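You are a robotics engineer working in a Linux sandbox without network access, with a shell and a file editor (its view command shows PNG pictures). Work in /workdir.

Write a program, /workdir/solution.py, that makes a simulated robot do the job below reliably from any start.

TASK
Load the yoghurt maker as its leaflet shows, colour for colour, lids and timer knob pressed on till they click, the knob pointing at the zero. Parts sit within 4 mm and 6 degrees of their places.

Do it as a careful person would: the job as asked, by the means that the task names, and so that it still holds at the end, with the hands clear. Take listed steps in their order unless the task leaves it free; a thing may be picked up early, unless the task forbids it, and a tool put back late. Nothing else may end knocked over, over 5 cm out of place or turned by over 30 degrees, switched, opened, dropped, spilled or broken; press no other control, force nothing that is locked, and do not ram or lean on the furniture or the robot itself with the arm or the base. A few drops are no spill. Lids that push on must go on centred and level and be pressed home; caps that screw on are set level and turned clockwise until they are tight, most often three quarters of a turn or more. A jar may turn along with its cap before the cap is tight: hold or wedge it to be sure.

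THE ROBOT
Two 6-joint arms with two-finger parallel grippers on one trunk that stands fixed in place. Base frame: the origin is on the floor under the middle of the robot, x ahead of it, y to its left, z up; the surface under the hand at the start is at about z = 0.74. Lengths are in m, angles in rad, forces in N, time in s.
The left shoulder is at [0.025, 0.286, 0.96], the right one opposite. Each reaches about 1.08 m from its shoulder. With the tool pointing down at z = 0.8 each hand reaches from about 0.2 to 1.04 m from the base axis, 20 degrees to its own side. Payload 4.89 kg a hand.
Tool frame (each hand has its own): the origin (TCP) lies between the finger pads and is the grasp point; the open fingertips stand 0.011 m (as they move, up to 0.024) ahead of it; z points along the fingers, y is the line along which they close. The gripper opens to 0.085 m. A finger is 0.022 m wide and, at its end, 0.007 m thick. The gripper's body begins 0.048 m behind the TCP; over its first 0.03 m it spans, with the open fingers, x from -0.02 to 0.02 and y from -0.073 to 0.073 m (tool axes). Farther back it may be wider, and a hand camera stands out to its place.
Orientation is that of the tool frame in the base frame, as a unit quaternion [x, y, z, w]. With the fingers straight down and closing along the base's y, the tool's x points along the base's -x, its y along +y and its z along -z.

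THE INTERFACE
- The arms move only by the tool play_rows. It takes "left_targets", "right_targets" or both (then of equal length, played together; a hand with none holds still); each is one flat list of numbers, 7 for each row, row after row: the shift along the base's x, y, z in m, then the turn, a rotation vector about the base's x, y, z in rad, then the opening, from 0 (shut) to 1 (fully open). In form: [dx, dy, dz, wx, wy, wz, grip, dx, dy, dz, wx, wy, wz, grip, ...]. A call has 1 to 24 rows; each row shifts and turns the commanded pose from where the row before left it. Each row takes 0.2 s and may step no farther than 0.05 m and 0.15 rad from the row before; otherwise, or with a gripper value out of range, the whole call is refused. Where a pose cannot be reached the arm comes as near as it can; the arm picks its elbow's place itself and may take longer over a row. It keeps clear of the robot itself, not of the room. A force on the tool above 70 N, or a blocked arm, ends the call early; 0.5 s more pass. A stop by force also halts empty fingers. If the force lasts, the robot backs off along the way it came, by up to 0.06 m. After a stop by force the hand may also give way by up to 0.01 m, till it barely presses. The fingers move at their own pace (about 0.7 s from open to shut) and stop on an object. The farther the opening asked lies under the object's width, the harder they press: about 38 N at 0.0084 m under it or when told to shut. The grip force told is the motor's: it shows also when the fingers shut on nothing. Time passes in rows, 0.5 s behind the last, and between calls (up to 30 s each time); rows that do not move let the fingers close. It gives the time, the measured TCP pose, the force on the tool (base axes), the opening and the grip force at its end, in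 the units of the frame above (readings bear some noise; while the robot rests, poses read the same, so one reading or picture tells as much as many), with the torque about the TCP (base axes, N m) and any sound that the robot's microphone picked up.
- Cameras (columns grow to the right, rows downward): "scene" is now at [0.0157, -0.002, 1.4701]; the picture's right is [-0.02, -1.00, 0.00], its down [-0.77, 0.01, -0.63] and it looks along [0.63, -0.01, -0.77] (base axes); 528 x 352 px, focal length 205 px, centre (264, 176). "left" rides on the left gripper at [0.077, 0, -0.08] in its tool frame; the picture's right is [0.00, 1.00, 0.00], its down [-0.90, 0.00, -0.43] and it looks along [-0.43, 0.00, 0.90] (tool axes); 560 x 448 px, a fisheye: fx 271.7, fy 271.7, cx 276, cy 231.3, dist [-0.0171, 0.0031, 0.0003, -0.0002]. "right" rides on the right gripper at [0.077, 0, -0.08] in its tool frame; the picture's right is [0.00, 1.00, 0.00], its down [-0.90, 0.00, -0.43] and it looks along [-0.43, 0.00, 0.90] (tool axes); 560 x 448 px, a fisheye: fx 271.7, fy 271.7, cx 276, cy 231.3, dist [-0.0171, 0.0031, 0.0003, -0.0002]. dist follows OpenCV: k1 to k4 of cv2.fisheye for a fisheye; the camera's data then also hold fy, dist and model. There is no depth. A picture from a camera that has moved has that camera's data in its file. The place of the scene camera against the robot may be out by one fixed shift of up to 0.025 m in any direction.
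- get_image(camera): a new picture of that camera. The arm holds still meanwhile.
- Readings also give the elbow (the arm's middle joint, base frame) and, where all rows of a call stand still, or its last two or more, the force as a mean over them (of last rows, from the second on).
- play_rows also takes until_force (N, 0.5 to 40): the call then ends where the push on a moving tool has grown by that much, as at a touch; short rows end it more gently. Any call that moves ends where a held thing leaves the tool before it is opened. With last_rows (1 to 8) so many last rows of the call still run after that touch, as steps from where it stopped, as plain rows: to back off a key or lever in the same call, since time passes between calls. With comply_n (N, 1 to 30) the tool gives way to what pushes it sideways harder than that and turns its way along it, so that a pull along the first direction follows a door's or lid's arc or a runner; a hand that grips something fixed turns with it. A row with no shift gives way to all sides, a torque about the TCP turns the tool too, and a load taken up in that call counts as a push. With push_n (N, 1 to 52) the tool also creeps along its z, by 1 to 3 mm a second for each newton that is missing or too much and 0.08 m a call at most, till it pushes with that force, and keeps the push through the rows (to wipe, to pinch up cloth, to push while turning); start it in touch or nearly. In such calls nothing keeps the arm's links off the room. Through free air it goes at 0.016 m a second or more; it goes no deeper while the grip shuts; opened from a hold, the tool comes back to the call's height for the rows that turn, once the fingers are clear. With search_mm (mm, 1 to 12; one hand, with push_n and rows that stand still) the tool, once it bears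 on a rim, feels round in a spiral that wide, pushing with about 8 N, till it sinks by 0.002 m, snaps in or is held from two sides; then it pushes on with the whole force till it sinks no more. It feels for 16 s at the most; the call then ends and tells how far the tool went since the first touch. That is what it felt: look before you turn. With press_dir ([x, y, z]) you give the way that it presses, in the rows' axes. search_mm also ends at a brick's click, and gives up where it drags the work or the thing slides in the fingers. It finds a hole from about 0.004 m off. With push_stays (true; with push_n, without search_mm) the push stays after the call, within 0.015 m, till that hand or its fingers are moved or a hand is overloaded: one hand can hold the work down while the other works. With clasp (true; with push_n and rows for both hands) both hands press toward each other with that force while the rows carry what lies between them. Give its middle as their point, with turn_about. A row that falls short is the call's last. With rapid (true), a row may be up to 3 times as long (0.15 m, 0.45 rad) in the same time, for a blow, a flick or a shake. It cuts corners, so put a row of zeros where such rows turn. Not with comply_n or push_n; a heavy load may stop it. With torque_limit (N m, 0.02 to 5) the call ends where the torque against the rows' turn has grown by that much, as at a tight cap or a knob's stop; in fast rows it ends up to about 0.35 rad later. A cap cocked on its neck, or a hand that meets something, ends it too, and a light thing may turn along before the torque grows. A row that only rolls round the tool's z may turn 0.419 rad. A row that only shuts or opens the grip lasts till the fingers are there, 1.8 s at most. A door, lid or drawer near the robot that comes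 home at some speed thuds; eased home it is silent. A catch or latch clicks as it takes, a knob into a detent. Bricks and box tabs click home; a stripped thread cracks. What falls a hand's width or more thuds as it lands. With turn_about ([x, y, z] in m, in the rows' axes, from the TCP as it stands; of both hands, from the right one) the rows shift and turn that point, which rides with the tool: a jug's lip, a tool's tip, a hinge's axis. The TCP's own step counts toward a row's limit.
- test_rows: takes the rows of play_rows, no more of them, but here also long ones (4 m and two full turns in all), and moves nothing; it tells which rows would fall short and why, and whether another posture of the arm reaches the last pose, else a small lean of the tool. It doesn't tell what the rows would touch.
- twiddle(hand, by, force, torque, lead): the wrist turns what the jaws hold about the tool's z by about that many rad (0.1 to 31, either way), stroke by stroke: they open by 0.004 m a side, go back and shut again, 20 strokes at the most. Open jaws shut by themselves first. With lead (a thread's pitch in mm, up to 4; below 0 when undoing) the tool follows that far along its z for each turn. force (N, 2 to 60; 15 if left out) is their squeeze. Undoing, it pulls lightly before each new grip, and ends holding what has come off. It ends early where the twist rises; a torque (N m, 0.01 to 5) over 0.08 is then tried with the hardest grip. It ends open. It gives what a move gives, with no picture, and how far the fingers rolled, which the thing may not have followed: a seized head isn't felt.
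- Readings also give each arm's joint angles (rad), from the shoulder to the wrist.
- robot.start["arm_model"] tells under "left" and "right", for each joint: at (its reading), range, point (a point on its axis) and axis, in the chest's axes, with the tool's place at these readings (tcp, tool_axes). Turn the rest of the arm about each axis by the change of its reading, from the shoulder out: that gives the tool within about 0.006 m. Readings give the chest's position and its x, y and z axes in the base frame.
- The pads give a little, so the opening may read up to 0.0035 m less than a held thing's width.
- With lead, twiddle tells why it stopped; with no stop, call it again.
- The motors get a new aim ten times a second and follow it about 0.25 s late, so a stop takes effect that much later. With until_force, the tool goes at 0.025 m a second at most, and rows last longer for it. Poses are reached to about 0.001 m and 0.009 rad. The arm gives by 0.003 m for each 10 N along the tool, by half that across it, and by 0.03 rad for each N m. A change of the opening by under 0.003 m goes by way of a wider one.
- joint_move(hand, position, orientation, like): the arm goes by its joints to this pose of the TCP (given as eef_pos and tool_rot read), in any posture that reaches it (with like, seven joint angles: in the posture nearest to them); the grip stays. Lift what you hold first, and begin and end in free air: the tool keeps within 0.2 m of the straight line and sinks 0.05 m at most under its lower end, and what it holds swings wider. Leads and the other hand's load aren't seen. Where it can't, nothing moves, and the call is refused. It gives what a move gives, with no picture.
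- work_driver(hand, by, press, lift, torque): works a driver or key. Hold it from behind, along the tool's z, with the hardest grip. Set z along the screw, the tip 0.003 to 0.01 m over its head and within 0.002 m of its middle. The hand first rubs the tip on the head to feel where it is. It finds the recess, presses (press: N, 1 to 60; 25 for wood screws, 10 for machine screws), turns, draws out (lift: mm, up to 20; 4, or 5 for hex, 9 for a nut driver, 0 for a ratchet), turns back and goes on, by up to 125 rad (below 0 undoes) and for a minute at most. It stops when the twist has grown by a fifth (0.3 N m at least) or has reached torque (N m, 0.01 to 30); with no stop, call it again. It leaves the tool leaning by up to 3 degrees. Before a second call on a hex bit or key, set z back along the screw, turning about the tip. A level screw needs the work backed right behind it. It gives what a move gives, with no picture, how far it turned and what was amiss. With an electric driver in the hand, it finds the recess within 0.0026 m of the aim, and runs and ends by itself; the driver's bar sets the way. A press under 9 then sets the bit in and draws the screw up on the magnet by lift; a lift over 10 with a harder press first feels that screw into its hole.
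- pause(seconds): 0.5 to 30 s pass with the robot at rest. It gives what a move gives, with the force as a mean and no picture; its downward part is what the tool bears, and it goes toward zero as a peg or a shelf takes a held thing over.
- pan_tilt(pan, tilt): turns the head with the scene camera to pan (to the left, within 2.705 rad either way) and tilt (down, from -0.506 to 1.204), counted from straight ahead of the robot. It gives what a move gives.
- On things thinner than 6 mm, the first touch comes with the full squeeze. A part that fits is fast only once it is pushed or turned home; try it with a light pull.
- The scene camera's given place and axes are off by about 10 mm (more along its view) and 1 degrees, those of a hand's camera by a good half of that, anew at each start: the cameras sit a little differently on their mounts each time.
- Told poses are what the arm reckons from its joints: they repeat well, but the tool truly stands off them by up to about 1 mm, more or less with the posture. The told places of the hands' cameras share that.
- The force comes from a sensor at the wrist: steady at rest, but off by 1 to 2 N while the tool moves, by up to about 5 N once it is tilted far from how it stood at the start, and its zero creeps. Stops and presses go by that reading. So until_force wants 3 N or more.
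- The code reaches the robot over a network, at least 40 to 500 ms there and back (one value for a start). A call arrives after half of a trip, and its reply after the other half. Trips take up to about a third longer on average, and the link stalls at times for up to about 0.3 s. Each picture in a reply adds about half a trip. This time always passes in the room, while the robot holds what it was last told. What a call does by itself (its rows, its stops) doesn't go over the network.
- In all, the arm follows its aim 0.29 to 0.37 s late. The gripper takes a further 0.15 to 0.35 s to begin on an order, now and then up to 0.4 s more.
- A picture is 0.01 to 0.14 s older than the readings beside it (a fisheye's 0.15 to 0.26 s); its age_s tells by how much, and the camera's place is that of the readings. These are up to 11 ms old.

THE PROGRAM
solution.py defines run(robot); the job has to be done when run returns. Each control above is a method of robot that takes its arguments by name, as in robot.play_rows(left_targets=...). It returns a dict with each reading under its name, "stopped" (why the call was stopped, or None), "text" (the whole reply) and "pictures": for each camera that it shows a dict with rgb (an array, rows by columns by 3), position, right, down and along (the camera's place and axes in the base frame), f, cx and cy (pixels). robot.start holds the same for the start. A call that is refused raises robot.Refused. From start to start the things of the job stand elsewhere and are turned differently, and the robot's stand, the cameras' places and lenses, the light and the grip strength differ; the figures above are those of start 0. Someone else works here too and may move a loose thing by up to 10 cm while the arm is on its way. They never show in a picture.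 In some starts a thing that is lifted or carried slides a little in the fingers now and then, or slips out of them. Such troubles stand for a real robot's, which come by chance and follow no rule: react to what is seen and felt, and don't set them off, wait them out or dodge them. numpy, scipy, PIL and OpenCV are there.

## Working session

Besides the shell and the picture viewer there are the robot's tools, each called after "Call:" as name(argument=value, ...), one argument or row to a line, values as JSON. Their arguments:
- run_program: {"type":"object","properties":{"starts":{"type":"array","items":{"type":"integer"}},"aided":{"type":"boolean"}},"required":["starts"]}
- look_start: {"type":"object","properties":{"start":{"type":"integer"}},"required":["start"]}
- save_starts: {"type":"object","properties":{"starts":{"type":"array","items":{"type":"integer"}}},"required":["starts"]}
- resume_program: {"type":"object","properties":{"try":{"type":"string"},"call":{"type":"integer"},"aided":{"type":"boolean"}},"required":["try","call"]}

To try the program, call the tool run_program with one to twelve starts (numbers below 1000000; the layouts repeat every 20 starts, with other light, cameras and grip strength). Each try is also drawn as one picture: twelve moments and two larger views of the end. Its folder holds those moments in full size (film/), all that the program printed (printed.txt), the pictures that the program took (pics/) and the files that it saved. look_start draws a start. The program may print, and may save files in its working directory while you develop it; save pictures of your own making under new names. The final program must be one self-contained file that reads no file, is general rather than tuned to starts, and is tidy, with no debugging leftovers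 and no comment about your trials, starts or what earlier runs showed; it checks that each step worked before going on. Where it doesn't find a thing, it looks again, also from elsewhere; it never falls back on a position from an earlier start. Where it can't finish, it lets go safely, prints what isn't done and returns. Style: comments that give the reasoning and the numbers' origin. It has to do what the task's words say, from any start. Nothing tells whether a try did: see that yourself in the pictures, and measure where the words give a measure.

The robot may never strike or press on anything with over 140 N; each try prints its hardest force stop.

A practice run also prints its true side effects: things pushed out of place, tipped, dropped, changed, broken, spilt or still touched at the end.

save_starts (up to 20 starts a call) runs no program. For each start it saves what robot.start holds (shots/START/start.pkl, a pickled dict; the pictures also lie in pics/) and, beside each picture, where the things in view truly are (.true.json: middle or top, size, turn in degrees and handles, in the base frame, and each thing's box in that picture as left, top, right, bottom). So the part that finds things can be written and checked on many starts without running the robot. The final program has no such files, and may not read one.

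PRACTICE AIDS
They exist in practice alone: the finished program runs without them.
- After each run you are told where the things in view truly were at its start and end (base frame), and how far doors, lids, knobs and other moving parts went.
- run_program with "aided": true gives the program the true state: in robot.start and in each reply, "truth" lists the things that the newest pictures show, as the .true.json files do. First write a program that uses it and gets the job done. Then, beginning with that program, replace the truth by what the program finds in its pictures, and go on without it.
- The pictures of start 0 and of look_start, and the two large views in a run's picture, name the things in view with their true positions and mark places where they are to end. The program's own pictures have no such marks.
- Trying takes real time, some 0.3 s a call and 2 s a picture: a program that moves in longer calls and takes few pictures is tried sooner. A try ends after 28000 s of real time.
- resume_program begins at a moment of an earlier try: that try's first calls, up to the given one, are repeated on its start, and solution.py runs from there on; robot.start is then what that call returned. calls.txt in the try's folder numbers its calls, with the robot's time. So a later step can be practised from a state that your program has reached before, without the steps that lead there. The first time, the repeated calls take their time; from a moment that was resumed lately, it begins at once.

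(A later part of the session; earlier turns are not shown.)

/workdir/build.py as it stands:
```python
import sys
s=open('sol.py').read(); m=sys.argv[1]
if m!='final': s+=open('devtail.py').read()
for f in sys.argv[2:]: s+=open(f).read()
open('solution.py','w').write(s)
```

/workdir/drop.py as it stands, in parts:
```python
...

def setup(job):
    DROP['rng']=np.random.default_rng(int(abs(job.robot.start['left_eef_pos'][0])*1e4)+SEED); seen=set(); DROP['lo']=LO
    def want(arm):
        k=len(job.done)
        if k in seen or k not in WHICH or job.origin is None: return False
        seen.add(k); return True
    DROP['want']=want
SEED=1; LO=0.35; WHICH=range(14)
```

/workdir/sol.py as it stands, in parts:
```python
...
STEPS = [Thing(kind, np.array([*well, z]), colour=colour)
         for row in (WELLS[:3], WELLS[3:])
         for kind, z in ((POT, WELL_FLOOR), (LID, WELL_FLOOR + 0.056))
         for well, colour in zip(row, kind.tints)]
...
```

Call:
run_program(
  starts=[27,28,21,24],
  aided=true,
)

```text
start 27: the program ran to its end; ended at 881 s after 359 calls; force stops 0; side effects: none; picture: runs/016_start27/film.png
truly, at the start (base frame, m): pink yoghurt pot middle [0.456, 0.12, 0.773], turned -174.0 degrees; brown yoghurt pot middle [0.479, 0.01, 0.773], turned -121.0 degrees; white yoghurt pot middle [0.547, 0.195, 0.773], turned 125.0 degrees; pink yoghurt pot middle [0.552, 0.059, 0.773], turned 35.0 degrees; brown yoghurt pot middle [0.637, 0.181, 0.773], turned 42.0 degrees; white yoghurt pot middle [0.655, 0.281, 0.773], turned -144.0 degrees; clear hood middle [0.854, 0.146, 0.79], turned -52.0 degrees; red pot lid middle [0.949, -0.05, 0.747], turned -131.0 degrees; brown pot lid middle [0.905, -0.208, 0.747], turned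 31.0 degrees; blue pot lid middle [0.787, -0.244, 0.747], turned 141.0 degrees; red pot lid middle [0.876, -0.329, 0.747], turned 121.0 degrees; brown pot lid middle [0.891, -0.109, 0.747], turned 148.0 degrees; blue pot lid middle [1.008, -0.102, 0.747], turned 148.0 degrees; timer knob middle [1.045, 0.034, 0.749], turned 67.0 degrees; yoghurt maker middle [0.706, -0.029, 0.761], turned -45.0 degrees; yoghurt maker leaflet middle [1.022, 0.286, 0.873], turned -45.0 degrees
truly, at the end (base frame, m): pink yoghurt pot middle [0.649, 0.015, 0.793], turned -29.0 degrees; brown yoghurt pot middle [0.7, -0.035, 0.793], turned 114.0 degrees; white yoghurt pot middle [0.802, -0.036, 0.793], turned 115.0 degrees; pink yoghurt pot middle [0.7, 0.066, 0.793], turned 170.0 degrees; brown yoghurt pot middle [0.751, 0.016, 0.793], turned 47.0 degrees; white yoghurt pot middle [0.751, -0.086, 0.793], turned 124.0 degrees; clear hood middle [0.725, -0.011, 0.81], turned -45.0 degrees; red pot lid middle [0.649, 0.015, 0.823], turned 37.0 degrees; brown pot lid middle [0.751, 0.016, 0.823], turned 26.0 degrees; blue pot lid middle [0.802, -0.036, 0.823], turned 117.0 degrees; red pot lid middle [0.7, 0.066, 0.823], turned -125.0 degrees; brown pot lid middle [0.7, -0.035, 0.823], turned 49.0 degrees; blue pot lid middle [0.751, -0.086, 0.823], turned 48.0 degrees; timer knob middle [0.684, -0.129, 0.78], turned -45.0 degrees
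truly, parts that move: pizza box lid flap turns from 90 (shut) to 0 (open) degrees: 0 at the start, 0 to 0 on the way, 0 at the end; pizza box left lid wing turns from 90 (shut) to 0 (open) degrees: 0 at the start, 0 to 0 on the way, 0 at the end; pizza box right lid wing turns from 90 (shut) to 0 (open) degrees: 0 at the start, 0 to 0 on the way, 0 at the end
slid 8 white pot [-0.4 -1.  -6.1] 0
slid 13 hood [-0.5  0.2 -3.9] -0.2deg 0
done 14 calls 359 pics 80 fails 0 wall 428 cpu 34

start 28: the program ran to its end; ended at 831 s after 360 calls; force stops 0; side effects: none; picture: runs/016_start28/film.png
truly, at the start (base frame, m): pink yoghurt pot middle [0.367, 0.108, 0.773], turned -171.0 degrees; brown yoghurt pot middle [0.46, 0.066, 0.773], turned 159.0 degrees; white yoghurt pot middle [0.577, 0.313, 0.773], turned -66.0 degrees; pink yoghurt pot middle [0.519, 0.223, 0.773], turned 140.0 degrees; brown yoghurt pot middle [0.619, 0.215, 0.773], turned -34.0 degrees; white yoghurt pot middle [0.542, 0.128, 0.773], turned 95.0 degrees; clear hood middle [0.764, 0.1, 0.79], turned 135.0 degrees; red pot lid middle [0.783, -0.253, 0.747], turned 143.0 degrees; brown pot lid middle [0.844, -0.18, 0.747], turned 119.0 degrees; blue pot lid middle [0.66, -0.24, 0.747], turned 132.0 degrees; red pot lid middle [0.774, -0.375, 0.747], turned 114.0 degrees; brown pot lid middle [0.728, -0.172, 0.747], turned 132.0 degrees; blue pot lid middle [0.953, -0.118, 0.747], turned 30.0 degrees; timer knob middle [0.9, 0.016, 0.749], turned 77.0 degrees; yoghurt maker middle [0.6, -0.064, 0.761], turned -45.0 degrees; yoghurt maker leaflet middle [0.951, 0.188, 0.873], turned -45.0 degrees
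truly, at the end (base frame, m): pink yoghurt pot middle [0.543, -0.021, 0.793], turned -31.0 degrees; brown yoghurt pot middle [0.645, -0.021, 0.793], turned 179.0 degrees; white yoghurt pot middle [0.696, -0.073, 0.793], turned -90.0 degrees; pink yoghurt pot middle [0.594, 0.03, 0.793], turned -100.0 degrees; brown yoghurt pot middle [0.593, -0.072, 0.793], turned -120.0 degrees; white yoghurt pot middle [0.644, -0.123, 0.793], turned -35.0 degrees; clear hood middle [0.62, -0.047, 0.81], turned 134.0 degrees; red pot lid middle [0.543, -0.021, 0.823], turned -28.0 degrees; brown pot lid middle [0.645, -0.021, 0.823], turned 109.0 degrees; blue pot lid middle [0.696, -0.073, 0.823], turned 132.0 degrees; red pot lid middle [0.594, 0.03, 0.823], turned -128.0 degrees; brown pot lid middle [0.593, -0.072, 0.823], turned 72.0 degrees; blue pot lid middle [0.644, -0.123, 0.823], turned -70.0 degrees; timer knob middle [0.577, -0.166, 0.78], turned -47.0 degrees
truly, parts that move: pizza box lid flap turns from 90 (shut) to 0 (open) degrees: 0 at the start, 0 to 0 on the way, 0 at the end; pizza box left lid wing turns from 90 (shut) to 0 (open) degrees: 0 at the start, 0 to 0 on the way, 0 at the end; pizza box right lid wing turns from 90 (shut) to 0 (open) degrees: 0 at the start, 0 to 0 on the way, 0 at the end
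red lid: the right hand was stopped: stopped in row 10 (right hand): the held thing left the tool; the commanded pose is now the measured one
done 14 calls 360 pics 86 fails 0 wall 422 cpu 35

start 21: the program ran to its end; ended at 800 s after 339 calls; force stops 0; side effects: none; picture: runs/016_start21/film.png
truly, at the start (base frame, m): pink yoghurt pot middle [0.395, 0.238, 0.773], turned -44.0 degrees; brown yoghurt pot middle [0.424, 0.088, 0.773], turned 152.0 degrees; white yoghurt pot middle [0.527, 0.312, 0.773], turned 157.0 degrees; pink yoghurt pot middle [0.665, 0.344, 0.773], turned -42.0 degrees; brown yoghurt pot middle [0.566, 0.236, 0.773], turned 120.0 degrees; white yoghurt pot middle [0.478, 0.185, 0.773], turned 38.0 degrees; clear hood middle [0.794, 0.202, 0.79], turned -50.0 degrees; red pot lid middle [0.846, -0.016, 0.747], turned -144.0 degrees; brown pot lid middle [0.906, -0.087, 0.747], turned -35.0 degrees; blue pot lid middle [0.72, -0.195, 0.747], turned -148.0 degrees; red pot lid middle [0.86, -0.177, 0.747], turned 119.0 degrees; brown pot lid middle [0.792, -0.089, 0.747], turned 134.0 degrees; blue pot lid middle [1.041, -0.067, 0.747], turned -162.0 degrees; timer knob middle [0.903, 0.075, 0.749], turned 22.0 degrees; yoghurt maker leaflet middle [0.951, 0.357, 0.873], turned -45.0 degrees; yoghurt maker middle [0.636, 0.042, 0.761], turned -45.0 degrees
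truly, at the end (base frame, m): pink yoghurt pot middle [0.577, 0.087, 0.793], turned 86.0 degrees; brown yoghurt pot middle [0.679, 0.086, 0.793], turned 172.0 degrees; white yoghurt pot middle [0.679, -0.015, 0.793], turned 17.0 degrees; pink yoghurt pot middle [0.629, 0.137, 0.793], turned 63.0 degrees; brown yoghurt pot middle [0.627, 0.037, 0.793], turned -34.0 degrees; white yoghurt pot middle [0.73, 0.035, 0.793], turned 33.0 degrees; clear hood middle [0.654, 0.06, 0.81], turned -45.0 degrees; red pot lid middle [0.577, 0.087, 0.823], turned 16.0 degrees; brown pot lid middle [0.627, 0.037, 0.823], turned -140.0 degrees; blue pot lid middle [0.73, 0.035, 0.823], turned -177.0 degrees; red pot lid middle [0.629, 0.137, 0.823], turned -142.0 degrees; brown pot lid middle [0.679, 0.086, 0.823], turned 121.0 degrees; blue pot lid middle [0.679, -0.015, 0.823], turned 97.0 degrees; timer knob middle [0.611, -0.059, 0.78], turned -45.0 degrees
truly, parts that move: pizza box lid flap turns from 90 (shut) to 0 (open) degrees: 0 at the start, 0 to 0 on the way, 0 at the end; pizza box left lid wing turns from 90 (shut) to 0 (open) degrees: 0 at the start, 0 to 0 on the way, 0 at the end; pizza box lid turns from 90 (shut) to 0 (open) degrees: 0 at the start, 0 to 0 on the way, 0 at the end; pizza box right lid wing turns from 90 (shut) to 0 (open) degrees: 0 at the start, 0 to 0 on the way, 0 at the end
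done 14 calls 339 pics 78 fails 0 wall 394 cpu 34

start 24: the program ran to its end; ended at 747 s after 331 calls; force stops 0; side effects: none; picture: runs/016_start24/film.png
truly, at the start (base frame, m): pink yoghurt pot middle [0.597, 0.226, 0.773], turned 3.0 degrees; brown yoghurt pot middle [0.442, 0.032, 0.773], turned 5.0 degrees; white yoghurt pot middle [0.344, 0.071, 0.773], turned -125.0 degrees; pink yoghurt pot middle [0.665, 0.331, 0.773], turned 22.0 degrees; brown yoghurt pot middle [0.49, 0.103, 0.773], turned 119.0 degrees; white yoghurt pot middle [0.409, 0.145, 0.773], turned -160.0 degrees; clear hood middle [0.801, 0.125, 0.79], turned 137.0 degrees; red pot lid middle [0.893, -0.219, 0.747], turned 30.0 degrees; brown pot lid middle [0.836, -0.309, 0.747], turned 159.0 degrees; blue pot lid middle [0.705, -0.253, 0.747], turned -120.0 degrees; red pot lid middle [0.769, -0.356, 0.747], turned -131.0 degrees; brown pot lid middle [0.84, -0.1, 0.747], turned 161.0 degrees; blue pot lid middle [0.953, -0.024, 0.747], turned -53.0 degrees; timer knob middle [1.003, -0.079, 0.749], turned -138.0 degrees; yoghurt maker middle [0.636, -0.029, 0.761], turned -45.0 degrees; pizza box lid flap middle [0.96, -0.301, 0.741], turned to 0.0 degrees (shut 90.0, open 0.0)
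truly, at the end (base frame, m): pink yoghurt pot middle [0.579, 0.016, 0.793], turned 148.0 degrees; brown yoghurt pot middle [0.629, -0.035, 0.793], turned -90.0 degrees; white yoghurt pot middle [0.681, -0.086, 0.793], turned 100.0 degrees; pink yoghurt pot middle [0.629, 0.066, 0.793], turned 127.0 degrees; brown yoghurt pot middle [0.679, 0.015, 0.793], turned 115.0 degrees; white yoghurt pot middle [0.731, -0.036, 0.793], turned -160.0 degrees; clear hood middle [0.655, -0.01, 0.81], turned 135.0 degrees; red pot lid middle [0.629, 0.066, 0.823], turned 142.0 degrees; brown pot lid middle [0.679, 0.015, 0.823], turned 159.0 degrees; blue pot lid middle [0.731, -0.036, 0.823], turned -145.0 degrees; red pot lid middle [0.579, 0.016, 0.823], turned 56.0 degrees; brown pot lid middle [0.629, -0.035, 0.823], turned 57.0 degrees; blue pot lid middle [0.681, -0.086, 0.823], turned -159.0 degrees; timer knob middle [0.613, -0.129, 0.78], turned -46.0 degrees
truly, parts that move: pizza box lid flap turns from 90 (shut) to 0 (open) degrees: 0 at the start, 0 to 0 on the way, 0 at the end; pizza box left lid wing turns from 90 (shut) to 0 (open) degrees: 0 at the start, 0 to 0 on the way, 0 at the end; pizza box right lid wing turns from 90 (shut) to 0 (open) degrees: 0 at the start, 0 to 0 on the way, 0 at the end; pizza box lid turns from 90 (shut) to 0 (open) degrees: 0 at the start, 0 to 0 on the way, 0 at the end
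done 14 calls 331 pics 76 fails 0 wall 374 cpu 31
```

```bash
cd /workdir && grep -n -B6 -A12 'held thing left' runs/016_start28/trace.txt | cut -c1-260; grep '# odd' runs/016_start28/trace.txt | sort | uniq -c; grep -A22 '===== 12' runs/016_start28/trace.txt | cut -c1-220
```

```text
210-   # refind red lid prior-true [-1.2  0.2  0. ] est-true [-0.6  0.2  0. ] tilt 0 share 0.98
211-215 t=491 r pick/do/do rows=2 [] pos=[0.7823, -0.2533, 0.8897] F=[-0.1, 0.1, 0.6] gap=0.0664 0.1  
212-216 t=497 r pick/do/do rows=14 [('until_force', 6)] pos=[0.7826, -0.2534, 0.7642] F=[-0.5, -0.1, 0.4] gap=0.0664 0.1  
213-   # refind red lid prior-true [-0.6  0.2  0. ] est-true [-0.4  0.8  0. ] tilt 0 share 0.93
214-218 t=498 r grip/close_on/pick rows=1 [] pos=[0.7826, -0.2534, 0.7644] F=[-0.3, 0.2, 0.7] gap=0.0519 45.1  
215-219 t=500 r pick/do/do rows=3 [] pos=[0.7825, -0.254, 0.779] F=[-0.6, 0.8, 0.2] gap=0.0519 44.7  
216:220 t=503 r travel/insert/do rows=24 [] pos=[0.7128, -0.2998, 0.7855] F=[0.3, 0.4, -0.1] gap=0.0405 0.1 stopped in row 10 (right hand): the held thing left the tool; the commanded pose is now the measured one 
217-   # RECOVER
218-221 t=504 r grip/let_go/recover rows=1 [] pos=[0.714, -0.2992, 0.7866] F=[0.0, 0.5, -0.1] gap=0.0484 0.0  
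219-222 t=506 r let_go/recover/recover rows=7 [] pos=[0.7134, -0.2991, 0.8903] F=[-0.7, 0.2, 0.6] gap=0.0484 0.1  
220-223 t=508 r grip/survey/recover rows=1 [] pos=[0.7135, -0.2992, 0.8903] F=[-0.4, 0.6, 0.8] gap=0.0851 0.0  
221-224 t=512 r travel/look_from/look_from rows=15 [] pos=[0.687, -0.1703, 0.9698] F=[0.0, 0.2, 0.0] gap=0.0851 0.0  
222-226 t=516 r travel/look_from/look_from rows=15 [] pos=[0.8076, -0.3044, 0.9698] F=[-0.7, 0.3, 0.6] gap=0.0851 0.1  
223-228 t=519 r travel/look_from/look_from rows=13 [] pos=[0.8875, -0.1779, 0.9692] F=[-0.4, 0.1, 0.6] gap=0.0851 0.0  
224-230 t=523 r travel/look_from/look_from rows=14 [] pos=[0.786, -0.0431, 0.9698] F=[-0.4, 0.4, 0.0] gap=0.0851 0.1  
225-232 t=525 l grip/survey/recover rows=1 [] pos=[0.3817, 0.5, 1.1006] F=[0.0, -0.1, 0.5] gap=0.0847 0.0  
226-233 t=530 r travel/use/look_from rows=24 [] pos=[0.5064, -0.3578, 1.0598] F=[0.3, 0.6, 0.1] gap=0.0851 0.1  
227-234 t=534 r travel/use/look_from rows=13 [] pos=[0.3788, -0.5008, 1.101] F=[-0.5, 0.3, 0.4] gap=0.0851 0.1  
228-235 t=539 l travel/look_from/look_from rows=24 [] pos=[0.5346, 0.0967, 1.0111] F=[0.5, -0.1, 0.1] gap=0.0847 0.1  
   # ===== 12 knob
307 t=703 r travel/use/pick rows=24 [] pos=[0.4219, -0.4431, 1.068] F=[-0.1, 0.5, 0.9] gap=0.0596 0.0  
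308 t=706 r travel/use/pick rows=7 [] pos=[0.3812, -0.5005, 1.101] F=[-0.7, 0.9, 0.4] gap=0.0596 0.1  
309 t=707 l grip/pick/shift rows=1 [] pos=[0.3807, 0.5005, 1.0994] F=[0.4, 0.0, 0.7] gap=0.046 0.2  
310 t=713 l travel/pick/shift rows=24 [] pos=[0.689, 0.2147, 0.9733] F=[0.3, 0.0, 0.0] gap=0.046 0.2  
311 t=717 l travel/pick/shift rows=18 [] pos=[0.8988, 0.0196, 0.8882] F=[0.3, 0.2, 0.1] gap=0.046 0.1  
   # refind knob prior-true [-0.  0.  0.] -0.5deg est-true [-0.1 -0.   0. ] -0.7deg tilt 0 share 0.62
313 t=718 l pick/shift/bring_near rows=2 [] pos=[0.898, 0.0185, 0.888] F=[0.8, 0.3, 0.3] gap=0.046 0.0  
314 t=724 l pick/shift/bring_near rows=13 [('until_force', 6)] pos=[0.898, 0.019, 0.768] F=[0.5, 0.0, 0.7] gap=0.046 0.0  
   # refind knob prior-true [-0.1 -0.   0. ] -0.7deg est-true [0.3 0.1 0. ] -0.4deg tilt 0 share 0.47
316 t=726 l grip/close_on/pick rows=1 [] pos=[0.8981, 0.019, 0.768] F=[0.4, 0.0, 0.3] gap=0.0317 45.3  
317 t=727 l pick/shift/bring_near rows=3 [] pos=[0.8982, 0.0202, 0.7824] F=[0.6, 0.0, 0.2] gap=0.0317 45.3  
318 t=730 l travel/set_down/shift rows=11 [] pos=[0.8423, -0.0693, 0.7904] F=[0.1, 0.6, -0.1] gap=0.0317 45.2  
319 t=733 l set_down/shift/bring_near rows=11 [('until_force', 4)] pos=[0.8417, -0.0697, 0.768] F=[0.1, 0.0, 0.9] gap=0.0317 44.8 stopped in row 11 (left hand): the force on the tool changed by as much as was asked; the 
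320 t=735 l grip/release/set_down rows=1 [] pos=[0.8417, -0.0697, 0.7681] F=[0.2, -0.4, 0.3] gap=0.0392 0.1  
321 t=737 l release/set_down/shift rows=8 [] pos=[0.8416, -0.0694, 0.8896] F=[0.6, 0.0, 0.1] gap=0.0396 0.0  
322 t=743 l travel/use/pick rows=24 [] pos=[0.5822, 0.2519, 1.0078] F=[0.5, -0.2, 0.3] gap=0.0392 0.1  
323 t=748 l travel/use/pick rows=20 [] pos=[0.3809, 0.5001, 1.1001] F=[0.4, -0.1, 0.5] gap=0.0392 0.1  
324 t=749 r grip/pick/do rows=1 [] pos=[0.3813, -0.5005, 1.101] F=[0.2, -0.1, 0.8] gap=0.0455 0.1  
325 t=755 r travel/pick/do rows=24 [] pos=[0.6806, -0.2227, 0.9648] F=[-0.2, 0.2, 1.2] gap=0.0455 0.0  
326 t=759 r travel/pick/do rows=15 [] pos=[0.843, -0.0712, 0.8902] F=[0.0, -0.3, 0.8] gap=0.0455 0.0  
   # refind knob prior-true [ 0.2 -0.3  0. ] -0.4deg est-true [-0.2 -0.2  0. ] 0.1deg tilt 0 share 0.69
328 t=760 r pick/do/do rows=2 [] pos=[0.843, -0.0712, 0.8902] F=[0.3, 0.5, 0.5] gap=0.0455 0.0  
```

```bash
cd /workdir && python3 - <<'E'
s=open('drop.py').read()
i=s.index('def setup(job)')
s=s[:i]+'''def setup(job):
    DROP['rng']=np.random.default_rng(int(abs(job.robot.start['left_eef_pos'][0])*1e4)+SEED); seen=set(); DROP['lo']=LO
    do=job.do
    def skip(step):
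        job.k=STEPS.index(step)
        if job.k in ONLY: return do(step)
    job.do=skip
    def want(arm):
        k=job.k
        if k in seen or k not in WHICH or job.origin is None: return False
        seen.add(k); return True
    DROP['want']=want
SEED=2; LO=0.45; ONLY=(0,1,2,3,4,5,12,13); WHICH=ONLY
'''
open('drop.py','w').write(s)
E
python3 build.py log drop.py
```

```text
(no output)
```

Call:
run_program(
  starts=[22,23,29,30],
  aided=true,
)

```text
start 22: the program ran to its end; ended at 1793 s after 705 calls; force stops 0; side effects: none; picture: runs/017_start22/film.png
truly, at the start (base frame, m): pink yoghurt pot middle [0.342, 0.025, 0.773], turned 133.0 degrees; brown yoghurt pot middle [0.379, -0.062, 0.773], turned 78.0 degrees; white yoghurt pot middle [0.441, 0.107, 0.773], turned 157.0 degrees; pink yoghurt pot middle [0.523, 0.18, 0.773], turned -124.0 degrees; brown yoghurt pot middle [0.654, 0.258, 0.773], turned 128.0 degrees; white yoghurt pot middle [0.464, -0.004, 0.773], turned 164.0 degrees; clear hood middle [0.768, 0.085, 0.79], turned -53.0 degrees; red pot lid middle [0.931, -0.134, 0.747], turned 130.0 degrees; brown pot lid middle [0.847, -0.345, 0.747], turned -171.0 degrees; blue pot lid middle [0.718, -0.32, 0.747], turned 13.0 degrees; red pot lid middle [0.785, -0.407, 0.747], turned 126.0 degrees; brown pot lid middle [0.833, -0.207, 0.747], turned -170.0 degrees; blue pot lid middle [0.976, -0.237, 0.747], turned -157.0 degrees; timer knob middle [0.861, -0.069, 0.749], turned 2.0 degrees; yoghurt maker leaflet middle [0.951, 0.215, 0.873], turned -45.0 degrees; yoghurt maker middle [0.636, -0.1, 0.761], turned -45.0 degrees
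truly, at the end (base frame, m): pink yoghurt pot middle [0.629, -0.004, 0.793], turned 55.0 degrees; brown yoghurt pot middle [0.68, -0.056, 0.793], turned 84.0 degrees; white yoghurt pot middle [0.732, -0.106, 0.793], turned 135.0 degrees; pink yoghurt pot middle [0.523, 0.18, 0.773], turned -124.0 degrees; brown yoghurt pot middle [0.654, 0.258, 0.773], turned 128.0 degrees; white yoghurt pot middle [0.464, -0.004, 0.773], turned 164.0 degrees; clear hood middle [0.768, 0.085, 0.79], turned -53.0 degrees; red pot lid middle [0.905, -0.241, 0.747], turned -81.0 degrees; brown pot lid middle [0.847, -0.345, 0.747], turned -171.0 degrees; blue pot lid middle [0.718, -0.32, 0.747], turned 13.0 degrees; red pot lid middle [0.61, -0.054, 0.789], turned -115.0 degrees; brown pot lid middle [0.833, -0.207, 0.747], turned -170.0 degrees; blue pot lid middle [0.976, -0.237, 0.747], turned -157.0 degrees; timer knob middle [0.861, -0.069, 0.749], turned 2.0 degrees; yoghurt maker middle [0.636, -0.1, 0.761], turned -45.0 degrees; pizza box lid flap middle [0.96, -0.372, 0.741], turned to 0.0 degrees (shut 90.0, open 0.0)
truly, parts that move: pizza box lid flap turns from 90 (shut) to 0 (open) degrees: 0 at the start, 0 to 0 on the way, 0 at the end; pizza box left lid wing turns from 90 (shut) to 0 (open) degrees: 0 at the start, 0 to 0 on the way, 0 at the end; pizza box right lid wing turns from 90 (shut) to 0 (open) degrees: 0 at the start, 0 to 0 on the way, 0 at the end; pizza box lid turns from 90 (shut) to 0 (open) degrees: 0 at the start, 0 to 0 on the way, 0 at the end
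dropped pink pot at [-0.072  0.037  0.078]
pink pot: dropped
fallen pink pot 0.45 [ 0.637 -0.011  0.801] [ 0.57 -0.49  0.66] (array([-0.,  1., -0.]), 49)
dropped brown pot at [-0.01  -0.018  0.067]
brown pot: dropped
fallen brown pot 0.39 [ 0.567 -0.098  0.814] [0.   0.01 1.  ] (array([-1.,  0., -1.]), 0)
dropped white pot at [0.072 0.036 0.078]
white pot: dropped
fallen white pot 0.61 [ 0.739 -0.114  0.801] [ 0.55 -0.47  0.69] (array([-0.,  0., -0.]), 48)
dropped red lid at [-0.071  0.036  0.109]
red lid: dropped
fallen red lid 0.53 [ 0.931 -0.134  0.748] [-0.11  0.04 -0.99] (array([-0.,  0.,  1.]), 0)
red lid: the fingers cannot get at the fallen red lid
fallen red lid 0.54 [ 0.931 -0.134  0.747] [0.05 0.09 0.99] (array([-0., -0.,  0.]), 0)
fallen red lid 0.60 [ 0.917 -0.197  0.748] [-0.12  0.04 -0.99] (array([-0., -1.,  1.]), 0)
red lid: the fingers cannot get at the fallen red lid
fallen red lid 0.60 [ 0.918 -0.196  0.746] [ 0.15 -0.06  0.99] (array([ 1., -0., -1.]), 0)
fallen red lid 0.54 [ 0.916 -0.112  0.748] [0.14 0.05 0.99] (array([ 0., -1.,  1.]), 0)
fallen red lid 0.57 [ 0.947 -0.171  0.746] [0.08 0.09 0.99] (array([ 0., -1., -1.]), 0)
fallen red lid 0.64 [ 0.905 -0.242  0.749] [-0.17 -0.06 -0.98] (array([-0., -1.,  2.]), 0)
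e 1139, in run
    try: job.work()
         ~~~~~~~~^^
  File "solution.py", line 1034, in work
    self.recover()
    ~~~~~~~~~~~~^^
  File "solution.py", line 1100, in recover
    if s.missing(): raise RuntimeError('missing')
                    ^^^^^^^^^^^^^^^^^^^^^^^^^^^^^
RuntimeError: missing

done 3 calls 705 pics 227 fails 0 wall 923 cpu 222

start 23: the program ran to its end; ended at 2038 s after 833 calls; force stops 0; side effects: none; picture: runs/017_start23/film.png
truly, at the start (base frame, m): pink yoghurt pot middle [0.349, 0.163, 0.773], turned 154.0 degrees; brown yoghurt pot middle [0.4, 0.086, 0.773], turned -89.0 degrees; white yoghurt pot middle [0.476, 0.257, 0.773], turned 140.0 degrees; pink yoghurt pot middle [0.54, 0.329, 0.773], turned -120.0 degrees; brown yoghurt pot middle [0.611, 0.256, 0.773], turned -28.0 degrees; white yoghurt pot middle [0.508, 0.154, 0.773], turned 138.0 degrees; clear hood middle [0.769, 0.156, 0.79], turned 142.0 degrees; red pot lid middle [0.848, -0.012, 0.747], turned -52.0 degrees; brown pot lid middle [0.842, -0.202, 0.747], turned -164.0 degrees; blue pot lid middle [0.633, -0.201, 0.747], turned 138.0 degrees; red pot lid middle [0.789, -0.278, 0.747], turned -126.0 degrees; brown pot lid middle [0.695, -0.16, 0.747], turned 130.0 degrees; blue pot lid middle [0.879, -0.106, 0.747], turned -107.0 degrees; timer knob middle [0.915, 0.029, 0.749], turned 69.0 degrees; yoghurt maker middle [0.6, 0.006, 0.761], turned -45.0 degrees; yoghurt maker leaflet middle [0.914, 0.31, 0.873], turned -44.0 degrees
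truly, at the end (base frame, m): pink yoghurt pot middle [0.594, 0.102, 0.793], turned -147.0 degrees; brown yoghurt pot middle [0.645, 0.05, 0.793], turned 138.0 degrees; white yoghurt pot middle [0.4, 0.094, 0.773], turned 80.0 degrees; pink yoghurt pot middle [0.597, 0.35, 0.773], turned -112.0 degrees; brown yoghurt pot middle [0.617, 0.26, 0.773], turned -25.0 degrees; white yoghurt pot middle [0.695, 0.0, 0.793], turned 137.0 degrees; clear hood middle [0.769, 0.156, 0.79], turned 142.0 degrees; red pot lid middle [0.848, -0.012, 0.747], turned -52.0 degrees; brown pot lid middle [0.594, 0.0, 0.779], turned 23.0 degrees; blue pot lid middle [0.633, -0.201, 0.747], turned 138.0 degrees; red pot lid middle [0.594, 0.102, 0.823], turned -8.0 degrees; brown pot lid middle [0.769, -0.218, 0.747], turned 10.0 degrees; blue pot lid middle [0.879, -0.106, 0.747], turned -107.0 degrees; timer knob middle [0.915, 0.029, 0.749], turned 69.0 degrees
truly, parts that move: pizza box lid flap turns from 90 (shut) to 0 (open) degrees: 0 at the start, 0 to 0 on the way, 0 at the end; pizza box left lid wing turns from 90 (shut) to 0 (open) degrees: 0 at the start, 0 to 0 on the way, 0 at the end; pizza box right lid wing turns from 90 (shut) to 0 (open) degrees: 0 at the start, 0 to 0 on the way, 0 at the end; pizza box lid turns from 90 (shut) to 0 (open) degrees: 0 at the start, 0 to 0 on the way, 0 at the end
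dropped pink pot at [-0.096  0.051  0.064]
pink pot: dropped
fallen pink pot 0.42 [0.563 0.216 0.765] [-0.97  0.25 -0.02] (array([ 0., -0., -0.]), 90)
dropped brown pot at [0.    0.036 0.076]
brown pot: dropped
fallen brown pot 0.37 [0.643 0.034 0.815] [0.04 0.24 0.97] (array([-0.,  0., -1.]), 13)
brown pot: the brown pot is not where it should be
dropped white pot at [-0.015 -0.03   0.109]
white pot: dropped
fallen white pot 0.54 [0.517 0.026 0.815] [0.   0.01 1.  ] (array([-0., -1., -0.]), 0)
dropped red lid at [ 0.226 -0.142  0.035]
red lid: dropped
dropped brown lid at [-0.     0.036  0.109]
brown lid: dropped
fallen brown lid 0.53 [ 0.695 -0.16   0.747] [0.11 0.04 0.99] (array([-0.,  0.,  0.]), 0)
fallen brown lid 0.54 [ 0.767 -0.132  0.747] [-0.02 -0.09 -1.  ] (array([-0., -0.,  0.]), 0)
brown lid: the fingers cannot get at the fallen brown lid
fallen brown lid 0.55 [ 0.767 -0.133  0.747] [-0.07  0.06 -1.  ] (array([ 0., -1., -0.]), 0)
brown lid: the fingers cannot get at the fallen brown lid
fallen brown lid 0.54 [ 0.767 -0.132  0.746] [0.01 0.   1.  ] (array([-0., -0., -1.]), 0)
fallen brown lid 0.60 [ 0.767 -0.218  0.747] [-0.04  0.1  -0.99] (array([-0., -1., -0.]), 0)
brown lid: the fingers cannot get at the fallen brown lid
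fallen brown lid 0.59 [ 0.766 -0.217  0.748] [-0.04 -0.03  1.  ] (array([-1., -0.,  1.]), 0)
fallen brown lid 0.60 [ 0.811 -0.146  0.747] [ 0.   -0.07  1.  ] (array([-0., -0.,  0.]), 0)
fallen brown lid 0.62 [ 0.769 -0.219  0.747] [-0.02  0.06 -1.  ] (array([-0., -1., -0.]), 0)
brown lid: the fingers cannot get at the fallen brown lid
done 4 calls 833 pics 266 fails 1 wall 1068 cpu 266

start 29: the program ran to its end; ended at 412 s after 165 calls; force stops 0; side effects: none; picture: runs/017_start29/film.png
truly, at the start (base frame, m): pink yoghurt pot middle [0.597, 0.106, 0.773], turned 58.0 degrees; brown yoghurt pot middle [0.445, 0.015, 0.773], turned -171.0 degrees; white yoghurt pot middle [0.475, 0.115, 0.773], turned 124.0 degrees; pink yoghurt pot middle [0.642, 0.255, 0.773], turned -76.0 degrees; brown yoghurt pot middle [0.508, 0.19, 0.773], turned -30.0 degrees; white yoghurt pot middle [0.533, 0.065, 0.773], turned 143.0 degrees; clear hood middle [0.835, 0.1, 0.79], turned 135.0 degrees; red pot lid middle [0.902, -0.134, 0.747], turned -162.0 degrees; brown pot lid middle [0.938, -0.255, 0.747], turned 117.0 degrees; blue pot lid middle [0.719, -0.266, 0.747], turned 98.0 degrees; red pot lid middle [0.793, -0.322, 0.747], turned -116.0 degrees; brown pot lid middle [0.814, -0.194, 0.747], turned 167.0 degrees; blue pot lid middle [0.995, -0.073, 0.747], turned 117.0 degrees; timer knob middle [0.932, -0.016, 0.749], turned 134.0 degrees; yoghurt maker leaflet middle [0.929, 0.286, 0.873], turned -44.0 degrees; yoghurt maker middle [0.671, -0.064, 0.761], turned -45.0 degrees
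truly, at the end (base frame, m): pink yoghurt pot middle [0.597, 0.106, 0.773], turned 58.0 degrees; brown yoghurt pot middle [0.445, 0.015, 0.773], turned -171.0 degrees; white yoghurt pot middle [0.475, 0.115, 0.773], turned 124.0 degrees; pink yoghurt pot middle [0.688, 0.194, 0.773], turned 11.0 degrees; brown yoghurt pot middle [0.508, 0.19, 0.773], turned -30.0 degrees; white yoghurt pot middle [0.533, 0.065, 0.773], turned 143.0 degrees; clear hood middle [0.835, 0.1, 0.79], turned 135.0 degrees; red pot lid middle [0.902, -0.134, 0.747], turned -162.0 degrees; brown pot lid middle [0.938, -0.255, 0.747], turned 117.0 degrees; blue pot lid middle [0.719, -0.266, 0.747], turned 98.0 degrees; red pot lid middle [0.793, -0.322, 0.747], turned -116.0 degrees; brown pot lid middle [0.814, -0.194, 0.747], turned 167.0 degrees; blue pot lid middle [0.995, -0.073, 0.747], turned 117.0 degrees; timer knob middle [0.932, -0.016, 0.749], turned 134.0 degrees; yoghurt maker middle [0.671, -0.064, 0.761], turned -45.0 degrees; yoghurt maker leaflet middle [0.929, 0.286, 0.873], turned -44.0 degrees
truly, parts that move: pizza box lid flap turns from 90 (shut) to 0 (open) degrees: 0 at the start, 0 to 0 on the way, 0 at the end; pizza box left lid wing turns from 90 (shut) to 0 (open) degrees: 0 at the start, 0 to 0 on the way, 0 at the end; pizza box lid turns from 90 (shut) to 0 (open) degrees: 0 at the start, 0 to 0 on the way, 0 at the end
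pink pot: the pink pot is not where it should be
dropped pink pot at [-0.072  0.036  0.076]
pink pot: dropped
fallen pink pot 0.48 [0.668 0.023 0.802] [ 0.33 -0.89  0.32] (array([ 0.,  1., -0.]), 71)
pink pot: the right hand has no clear way
pink pot: the right hand has no clear way
pink pot: the right hand has no clear way
e "solution.py", line 661, in use
    self.active.travel(self.active.rest, self.things())
    ~~~~~~~~~~~~~~~~~~^^^^^^^^^^^^^^^^^^^^^^^^^^^^^^^^^
  File "solution.py", line 613, in travel
    raise Trouble(f'the {self.side} hand has no clear way')
<run_path>.Trouble: the right hand has no clear way

done 0 calls 165 pics 52 fails 0 wall 213 cpu 40

start 30: the program ran to its end; ended at 701 s after 284 calls; force stops 0; side effects: none; picture: runs/017_start30/film.png
truly, at the start (base frame, m): pink yoghurt pot middle [0.327, 0.206, 0.773], turned 178.0 degrees; brown yoghurt pot middle [0.432, 0.151, 0.773], turned 120.0 degrees; white yoghurt pot middle [0.628, 0.373, 0.773], turned -18.0 degrees; pink yoghurt pot middle [0.586, 0.305, 0.773], turned 135.0 degrees; brown yoghurt pot middle [0.49, 0.355, 0.773], turned -161.0 degrees; white yoghurt pot middle [0.404, 0.252, 0.773], turned 30.0 degrees; clear hood middle [0.759, 0.237, 0.79], turned 133.0 degrees; red pot lid middle [0.804, 0.048, 0.747], turned 47.0 degrees; brown pot lid middle [0.817, -0.197, 0.747], turned 28.0 degrees; blue pot lid middle [0.641, -0.163, 0.747], turned 39.0 degrees; red pot lid middle [0.775, -0.12, 0.747], turned -35.0 degrees; brown pot lid middle [0.705, -0.063, 0.747], turned 131.0 degrees; blue pot lid middle [0.953, 0.099, 0.747], turned -31.0 degrees; timer knob middle [0.869, 0.086, 0.749], turned 112.0 degrees; yoghurt maker middle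 [0.6, 0.077, 0.761], turned -45.0 degrees; yoghurt maker leaflet middle [0.915, 0.392, 0.873], turned -45.0 degrees
truly, at the end (base frame, m): pink yoghurt pot middle [0.596, 0.171, 0.793], turned 62.0 degrees; brown yoghurt pot middle [0.432, 0.151, 0.773], turned 120.0 degrees; white yoghurt pot middle [0.628, 0.373, 0.773], turned -18.0 degrees; pink yoghurt pot middle [0.548, 0.306, 0.773], turned -87.0 degrees; brown yoghurt pot middle [0.606, 0.1, 0.815], turned 169.0 degrees; white yoghurt pot middle [0.404, 0.252, 0.773], turned 30.0 degrees; clear hood middle [0.759, 0.237, 0.79], turned 133.0 degrees; red pot lid middle [0.804, 0.048, 0.747], turned 47.0 degrees; brown pot lid middle [0.817, -0.197, 0.747], turned 28.0 degrees; blue pot lid middle [0.641, -0.163, 0.747], turned 39.0 degrees; red pot lid middle [0.775, -0.12, 0.747], turned -35.0 degrees; brown pot lid middle [0.705, -0.063, 0.747], turned 131.0 degrees; blue pot lid middle [0.953, 0.099, 0.747], turned -31.0 degrees; timer knob middle [0.869, 0.086, 0.749], turned 112.0 degrees; yoghurt maker middle [0.601, 0.076, 0.761], turned -45.0 degrees; yoghurt maker leaflet middle [0.915, 0.392, 0.873], turned -45.0 degrees
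truly, parts that move: pizza box lid flap turns from 90 (shut) to 0 (open) degrees: 0 at the start, 0 to 0 on the way, 0 at the end; pizza box left lid wing turns from 90 (shut) to 0 (open) degrees: 0 at the start, 0 to 0 on the way, 0 at the end; pizza box lid turns from 90 (shut) to 0 (open) degrees: 0 at the start, 0 to 0 on the way, 0 at the end
dropped pink pot at [-0.071  0.036  0.064]
pink pot: dropped
slid 0 pink pot [-2.   6.3  2.3] 58
pink pot: the pink pot did not go home
fallen pink pot 0.54 [0.606 0.167 0.801] [ 0.79 -0.3   0.54] (array([-1.,  0., -1.]), 58)
fallen pink pot 0.48 [0.582 0.301 0.765] [-0.98 -0.18  0.01] (array([ 1., -0., -0.]), 90)
dropped brown pot at [0.    0.036 0.076]
brown pot: dropped
fallen pink pot 0.48 [0.582 0.301 0.765] [-0.98 -0.18 -0.01] (array([1., 0., 0.]), 90)
fallen brown pot 0.39 [0.608 0.101 0.812] [-0.05 -0.04  1.  ] (array([ 2.,  1., -3.]), 0)
brown pot: the right hand has no clear way
brown pot: the right hand has no clear way
brown pot: the right hand has no clear way
brown pot: the right hand has no clear way
e "solution.py", line 661, in use
    self.active.travel(self.active.rest, self.things())
    ~~~~~~~~~~~~~~~~~~^^^^^^^^^^^^^^^^^^^^^^^^^^^^^^^^^
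  File "solution.py", line 613, in travel
    raise Trouble(f'the {self.side} hand has no clear way')
<run_path>.Trouble: the right hand has no clear way

done 1 calls 284 pics 83 fails 10 wall 373 cpu 80
```

```bash
cd /workdir; tail -32 runs/017_start29/trace.txt | cut -c1-250; echo; grep -v 'look_from' runs/017_start30/trace.txt | tail -62 | cut -c1-230
```

```text
   # odd pink pot [0.668 0.022 0.769] tilt 71
138 t=348 r travel/look_from/look_from rows=13 [] pos=[0.9088, -0.252, 0.9697] F=[0.0, -0.4, 0.3] gap=0.0851 0.1  
   # odd pink pot [0.668 0.022 0.769] tilt 71
140 t=351 r travel/look_from/look_from rows=10 [] pos=[0.9219, -0.3452, 0.9705] F=[0.5, 0.4, 0.5] gap=0.0851 0.2  
   # odd pink pot [0.668 0.022 0.769] tilt 71
142 t=355 r travel/look_from/look_from rows=14 [] pos=[0.7591, -0.297, 0.97] F=[0.7, -1.6, 0.1] gap=0.0851 0.0  
   # odd pink pot [0.668 0.022 0.769] tilt 71
   # survey 16 views; loose 13 done 0
   # RESCUE pink pot
144 t=371 r grip/rescue/rescue rows=1 [] pos=[0.7591, -0.297, 0.97] F=[-0.3, -0.6, 0.2] gap=0.0641 0.1  
145 t=377 r travel/rescue/rescue rows=24 [] pos=[0.6753, -0.0039, 0.8975] F=[0.1, -0.8, 0.4] gap=0.0641 0.1  
146 t=379 r travel/rescue/rescue rows=5 [] pos=[0.6677, 0.0224, 0.8904] F=[0.4, -1.4, 1.1] gap=0.0641 0.0  
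147 t=383 r rescue/rescue/recover rows=9 [('until_force', 6)] pos=[0.6678, 0.0223, 0.8138] F=[-0.1, -0.2, 0.5] gap=0.0641 0.0  
148 t=384 r grip/close_on/rescue rows=1 [] pos=[0.6678, 0.0222, 0.8139] F=[-0.2, -1.3, 0.7] gap=0.0493 26.7  
149 t=390 r travel/rescue/rescue rows=23 [] pos=[0.6803, 0.2019, 0.8038] F=[2.1, -0.5, -3.4] gap=0.0493 26.8  
150 t=393 r rescue/rescue/recover rows=17 [('until_force', 4)] pos=[0.6802, 0.202, 0.7784] F=[1.9, -0.4, -0.2] gap=0.0493 26.8 stopped in row 12 (right hand): the force on the tool changed by as much as was asked; the commanded pose now lies on the r
151 t=394 r grip/release/rescue rows=1 [] pos=[0.6802, 0.202, 0.7783] F=[1.9, -0.4, -1.7] gap=0.0636 0.0  
152 t=397 r release/rescue/rescue rows=7 [] pos=[0.6801, 0.202, 0.8897] F=[1.8, -0.7, -2.6] gap=0.0636 0.0  
153 t=398 r grip/survey/recover rows=1 [] pos=[0.6801, 0.202, 0.8898] F=[1.3, -0.3, -1.8] gap=0.0851 0.0  
154 t=400 r travel/look_from/look_from rows=24 [] pos=[0.6417, 0.1075, 0.9024] F=[2.2, -0.7, -2.6] gap=0.0851 0.2  
155 t=403 r travel/look_from/look_from rows=24 [] pos=[0.6398, 0.1042, 0.9021] F=[2.3, 0.4, -0.1] gap=0.0851 0.1  
156 t=404 r travel/look_from/look_from rows=18 [] pos=[0.6384, 0.1031, 0.9019] F=[2.9, -0.4, -1.1] gap=0.0851 0.1  
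   # RECOVER
158 t=405 r grip/let_go/recover rows=1 [] pos=[0.6384, 0.1031, 0.9019] F=[2.8, -0.2, -1.3] gap=0.0851 0.0  
159 t=406 r let_go/recover/recover rows=2 [] pos=[0.6386, 0.1022, 0.9011] F=[2.2, -0.2, -0.9] gap=0.0851 0.1  
160 t=407 r grip/survey/recover rows=1 [] pos=[0.6386, 0.1022, 0.9011] F=[1.8, 0.1, -0.8] gap=0.0851 0.0  
   # RECOVER
161 t=408 r grip/let_go/recover rows=1 [] pos=[0.6385, 0.1023, 0.9011] F=[1.9, -0.1, -1.1] gap=0.0851 0.1  
162 t=409 r let_go/recover/recover rows=2 [] pos=[0.6377, 0.1011, 0.901] F=[2.0, 0.3, -1.1] gap=0.0851 0.1  
163 t=410 r grip/survey/recover rows=1 [] pos=[0.6377, 0.1011, 0.9011] F=[2.0, 0.5, -1.1] gap=0.0851 0.1  
164 t=411 r grip/let_go/_run_code rows=1 [] pos=[0.6377, 0.1011, 0.901] F=[1.9, 0.5, -1.3] gap=0.0851 0.1  
165 t=412 r let_go/_run_code/_run_module_as_main rows=2 [] pos=[0.6366, 0.1002, 0.9009] F=[2.1, -0.4, -1.4] gap=0.0851 0.0  

   # odd brown pot [0.606 0.1   0.782] tilt 0
   # odd pink pot [0.581 0.301 0.732] tilt 90
   # odd brown pot [0.606 0.1   0.782] tilt 0
225 t=553 l grip/survey/recover rows=1 [] pos=[0.3805, 0.5005, 1.0998] F=[0.8, -0.5, 0.0] gap=0.0852 0.0  
   # odd pink pot [0.581 0.301 0.732] tilt 90
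   # odd brown pot [0.606 0.1   0.782] tilt 0
   # odd pink pot [0.581 0.301 0.732] tilt 90
   # odd brown pot [0.606 0.1   0.782] tilt 0
   # odd pink pot [0.581 0.301 0.732] tilt 90
   # odd brown pot [0.606 0.1   0.782] tilt 0
   # odd pink pot [0.581 0.301 0.732] tilt 90
   # odd brown pot [0.606 0.1   0.782] tilt 0
   # survey 8 views; loose 12 done 1
   # FAIL recognise brown pot [0.628 0.373 0.74 ] white pot [-0.5  0.3  0. ]
   # FAIL recognise white pot [1.107 0.416 0.74 ] white pot [479.5  42.8   0. ]
237 t=587 l grip/survey/recover rows=1 [] pos=[0.7319, 0.1522, 0.9703] F=[0.0, -0.1, -0.2] gap=0.0852 0.0  
   # odd pink pot [0.581 0.301 0.732] tilt 90
   # odd brown pot [0.606 0.1   0.782] tilt 0
   # odd pink pot [0.581 0.301 0.732] tilt 90
   # odd brown pot [0.606 0.1   0.782] tilt 0
   # odd pink pot [0.581 0.301 0.732] tilt 90
   # odd brown pot [0.606 0.1   0.782] tilt 0
   # odd pink pot [0.581 0.301 0.732] tilt 90
   # odd brown pot [0.606 0.1   0.782] tilt 0
246 t=602 r grip/survey/recover rows=1 [] pos=[0.3806, -0.4988, 1.1002] F=[-0.2, -0.8, 0.5] gap=0.0848 0.0  
   # odd pink pot [0.581 0.301 0.732] tilt 90
   # odd brown pot [0.606 0.1   0.782] tilt 0
   # odd pink pot [0.581 0.301 0.732] tilt 90
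   # odd brown pot [0.606 0.1   0.782] tilt 0
   # odd pink pot [0.581 0.301 0.732] tilt 90
   # odd brown pot [0.606 0.1   0.782] tilt 0
   # odd pink pot [0.581 0.301 0.732] tilt 90
   # odd brown pot [0.606 0.1   0.782] tilt 0
   # survey 16 views; loose 11 done 1
   # RESCUE pink pot
258 t=651 r grip/rescue/rescue rows=1 [] pos=[0.6871, -0.1572, 0.9703] F=[0.6, -0.5, -0.1] gap=0.064 0.0  
259 t=656 r travel/rescue/rescue rows=24 [] pos=[0.5856, 0.2635, 0.8977] F=[-0.5, 0.2, 0.0] gap=0.064 0.0  
260 t=658 r travel/rescue/rescue rows=5 [] pos=[0.5765, 0.3012, 0.891] F=[-0.1, -0.1, 0.2] gap=0.064 0.1  
261 t=663 r rescue/rescue/recover rows=13 [('until_force', 6)] pos=[0.5773, 0.3, 0.776] F=[-0.2, 0.5, 0.1] gap=0.064 0.1  
262 t=665 r grip/close_on/rescue rows=1 [] pos=[0.5773, 0.3001, 0.7761] F=[0.3, 0.7, 0.2] gap=0.0491 20.3  
263 t=671 r travel/rescue/rescue rows=24 [] pos=[0.534, 0.2283, 0.8566] F=[0.1, -0.1, -1.1] gap=0.0491 19.8  
264 t=676 r travel/rescue/rescue rows=24 [] pos=[0.5333, 0.2913, 0.824] F=[-0.9, 2.1, -1.1] gap=0.0491 19.9  
265 t=678 r travel/rescue/rescue rows=3 [] pos=[0.5382, 0.3111, 0.8041] F=[-0.5, 2.6, -1.4] gap=0.0491 20.1  
266 t=680 r rescue/rescue/recover rows=17 [('until_force', 4)] pos=[0.5388, 0.3108, 0.7783] F=[-1.1, 2.0, 0.8] gap=0.0491 19.5 stopped in row 11 (right hand): the force on the tool changed by as much as was asked; the commanded po
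267 t=682 r grip/release/rescue rows=1 [] pos=[0.5388, 0.3108, 0.7783] F=[-0.8, 2.4, 0.0] gap=0.0636 0.1  
268 t=684 r release/rescue/rescue rows=7 [] pos=[0.5383, 0.3108, 0.8901] F=[-0.1, 2.4, 0.3] gap=0.0636 0.0  
269 t=685 r grip/survey/recover rows=1 [] pos=[0.5383, 0.3107, 0.8901] F=[-0.3, 2.0, 0.2] gap=0.0852 0.1  
   # odd brown pot [0.606 0.1   0.782] tilt 0
   # RECOVER
274 t=690 r grip/let_go/recover rows=1 [] pos=[0.5361, 0.301, 0.8907] F=[-1.2, 2.5, 0.3] gap=0.0852 0.0  
275 t=691 r let_go/recover/recover rows=2 [] pos=[0.5358, 0.2996, 0.8909] F=[-1.0, 2.6, 0.4] gap=0.0852 0.0  
276 t=692 r grip/survey/recover rows=1 [] pos=[0.5359, 0.2995, 0.8909] F=[-0.8, 2.7, 0.2] gap=0.0852 0.0  
   # RECOVER
277 t=693 r grip/let_go/recover rows=1 [] pos=[0.5359, 0.2996, 0.8909] F=[-1.0, 2.6, 0.1] gap=0.0852 0.1  
278 t=694 r let_go/recover/recover rows=2 [] pos=[0.5346, 0.2975, 0.891] F=[-0.2, 2.4, 0.5] gap=0.0852 0.1  
279 t=695 r grip/survey/recover rows=1 [] pos=[0.5346, 0.2975, 0.891] F=[-0.5, 2.5, 0.6] gap=0.0852 0.0  
   # RECOVER
280 t=696 r grip/let_go/recover rows=1 [] pos=[0.5346, 0.2975, 0.891] F=[-0.7, 2.7, 0.2] gap=0.0852 0.0  
281 t=698 r let_go/recover/recover rows=2 [] pos=[0.5346, 0.2975, 0.891] F=[-0.6, 2.5, 0.2] gap=0.0852 0.1  
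282 t=699 r grip/survey/recover rows=1 [] pos=[0.5346, 0.2975, 0.891] F=[-0.4, 2.6, 0.2] gap=0.0852 0.0  
283 t=700 r grip/let_go/_run_code rows=1 [] pos=[0.5346, 0.2975, 0.891] F=[-0.5, 2.6, 0.1] gap=0.0852 0.1  
284 t=701 r let_go/_run_code/_run_module_as_main rows=2 [] pos=[0.5346, 0.2975, 0.891] F=[-0.6, 2.5, 0.2] gap=0.0852 0.0  
```

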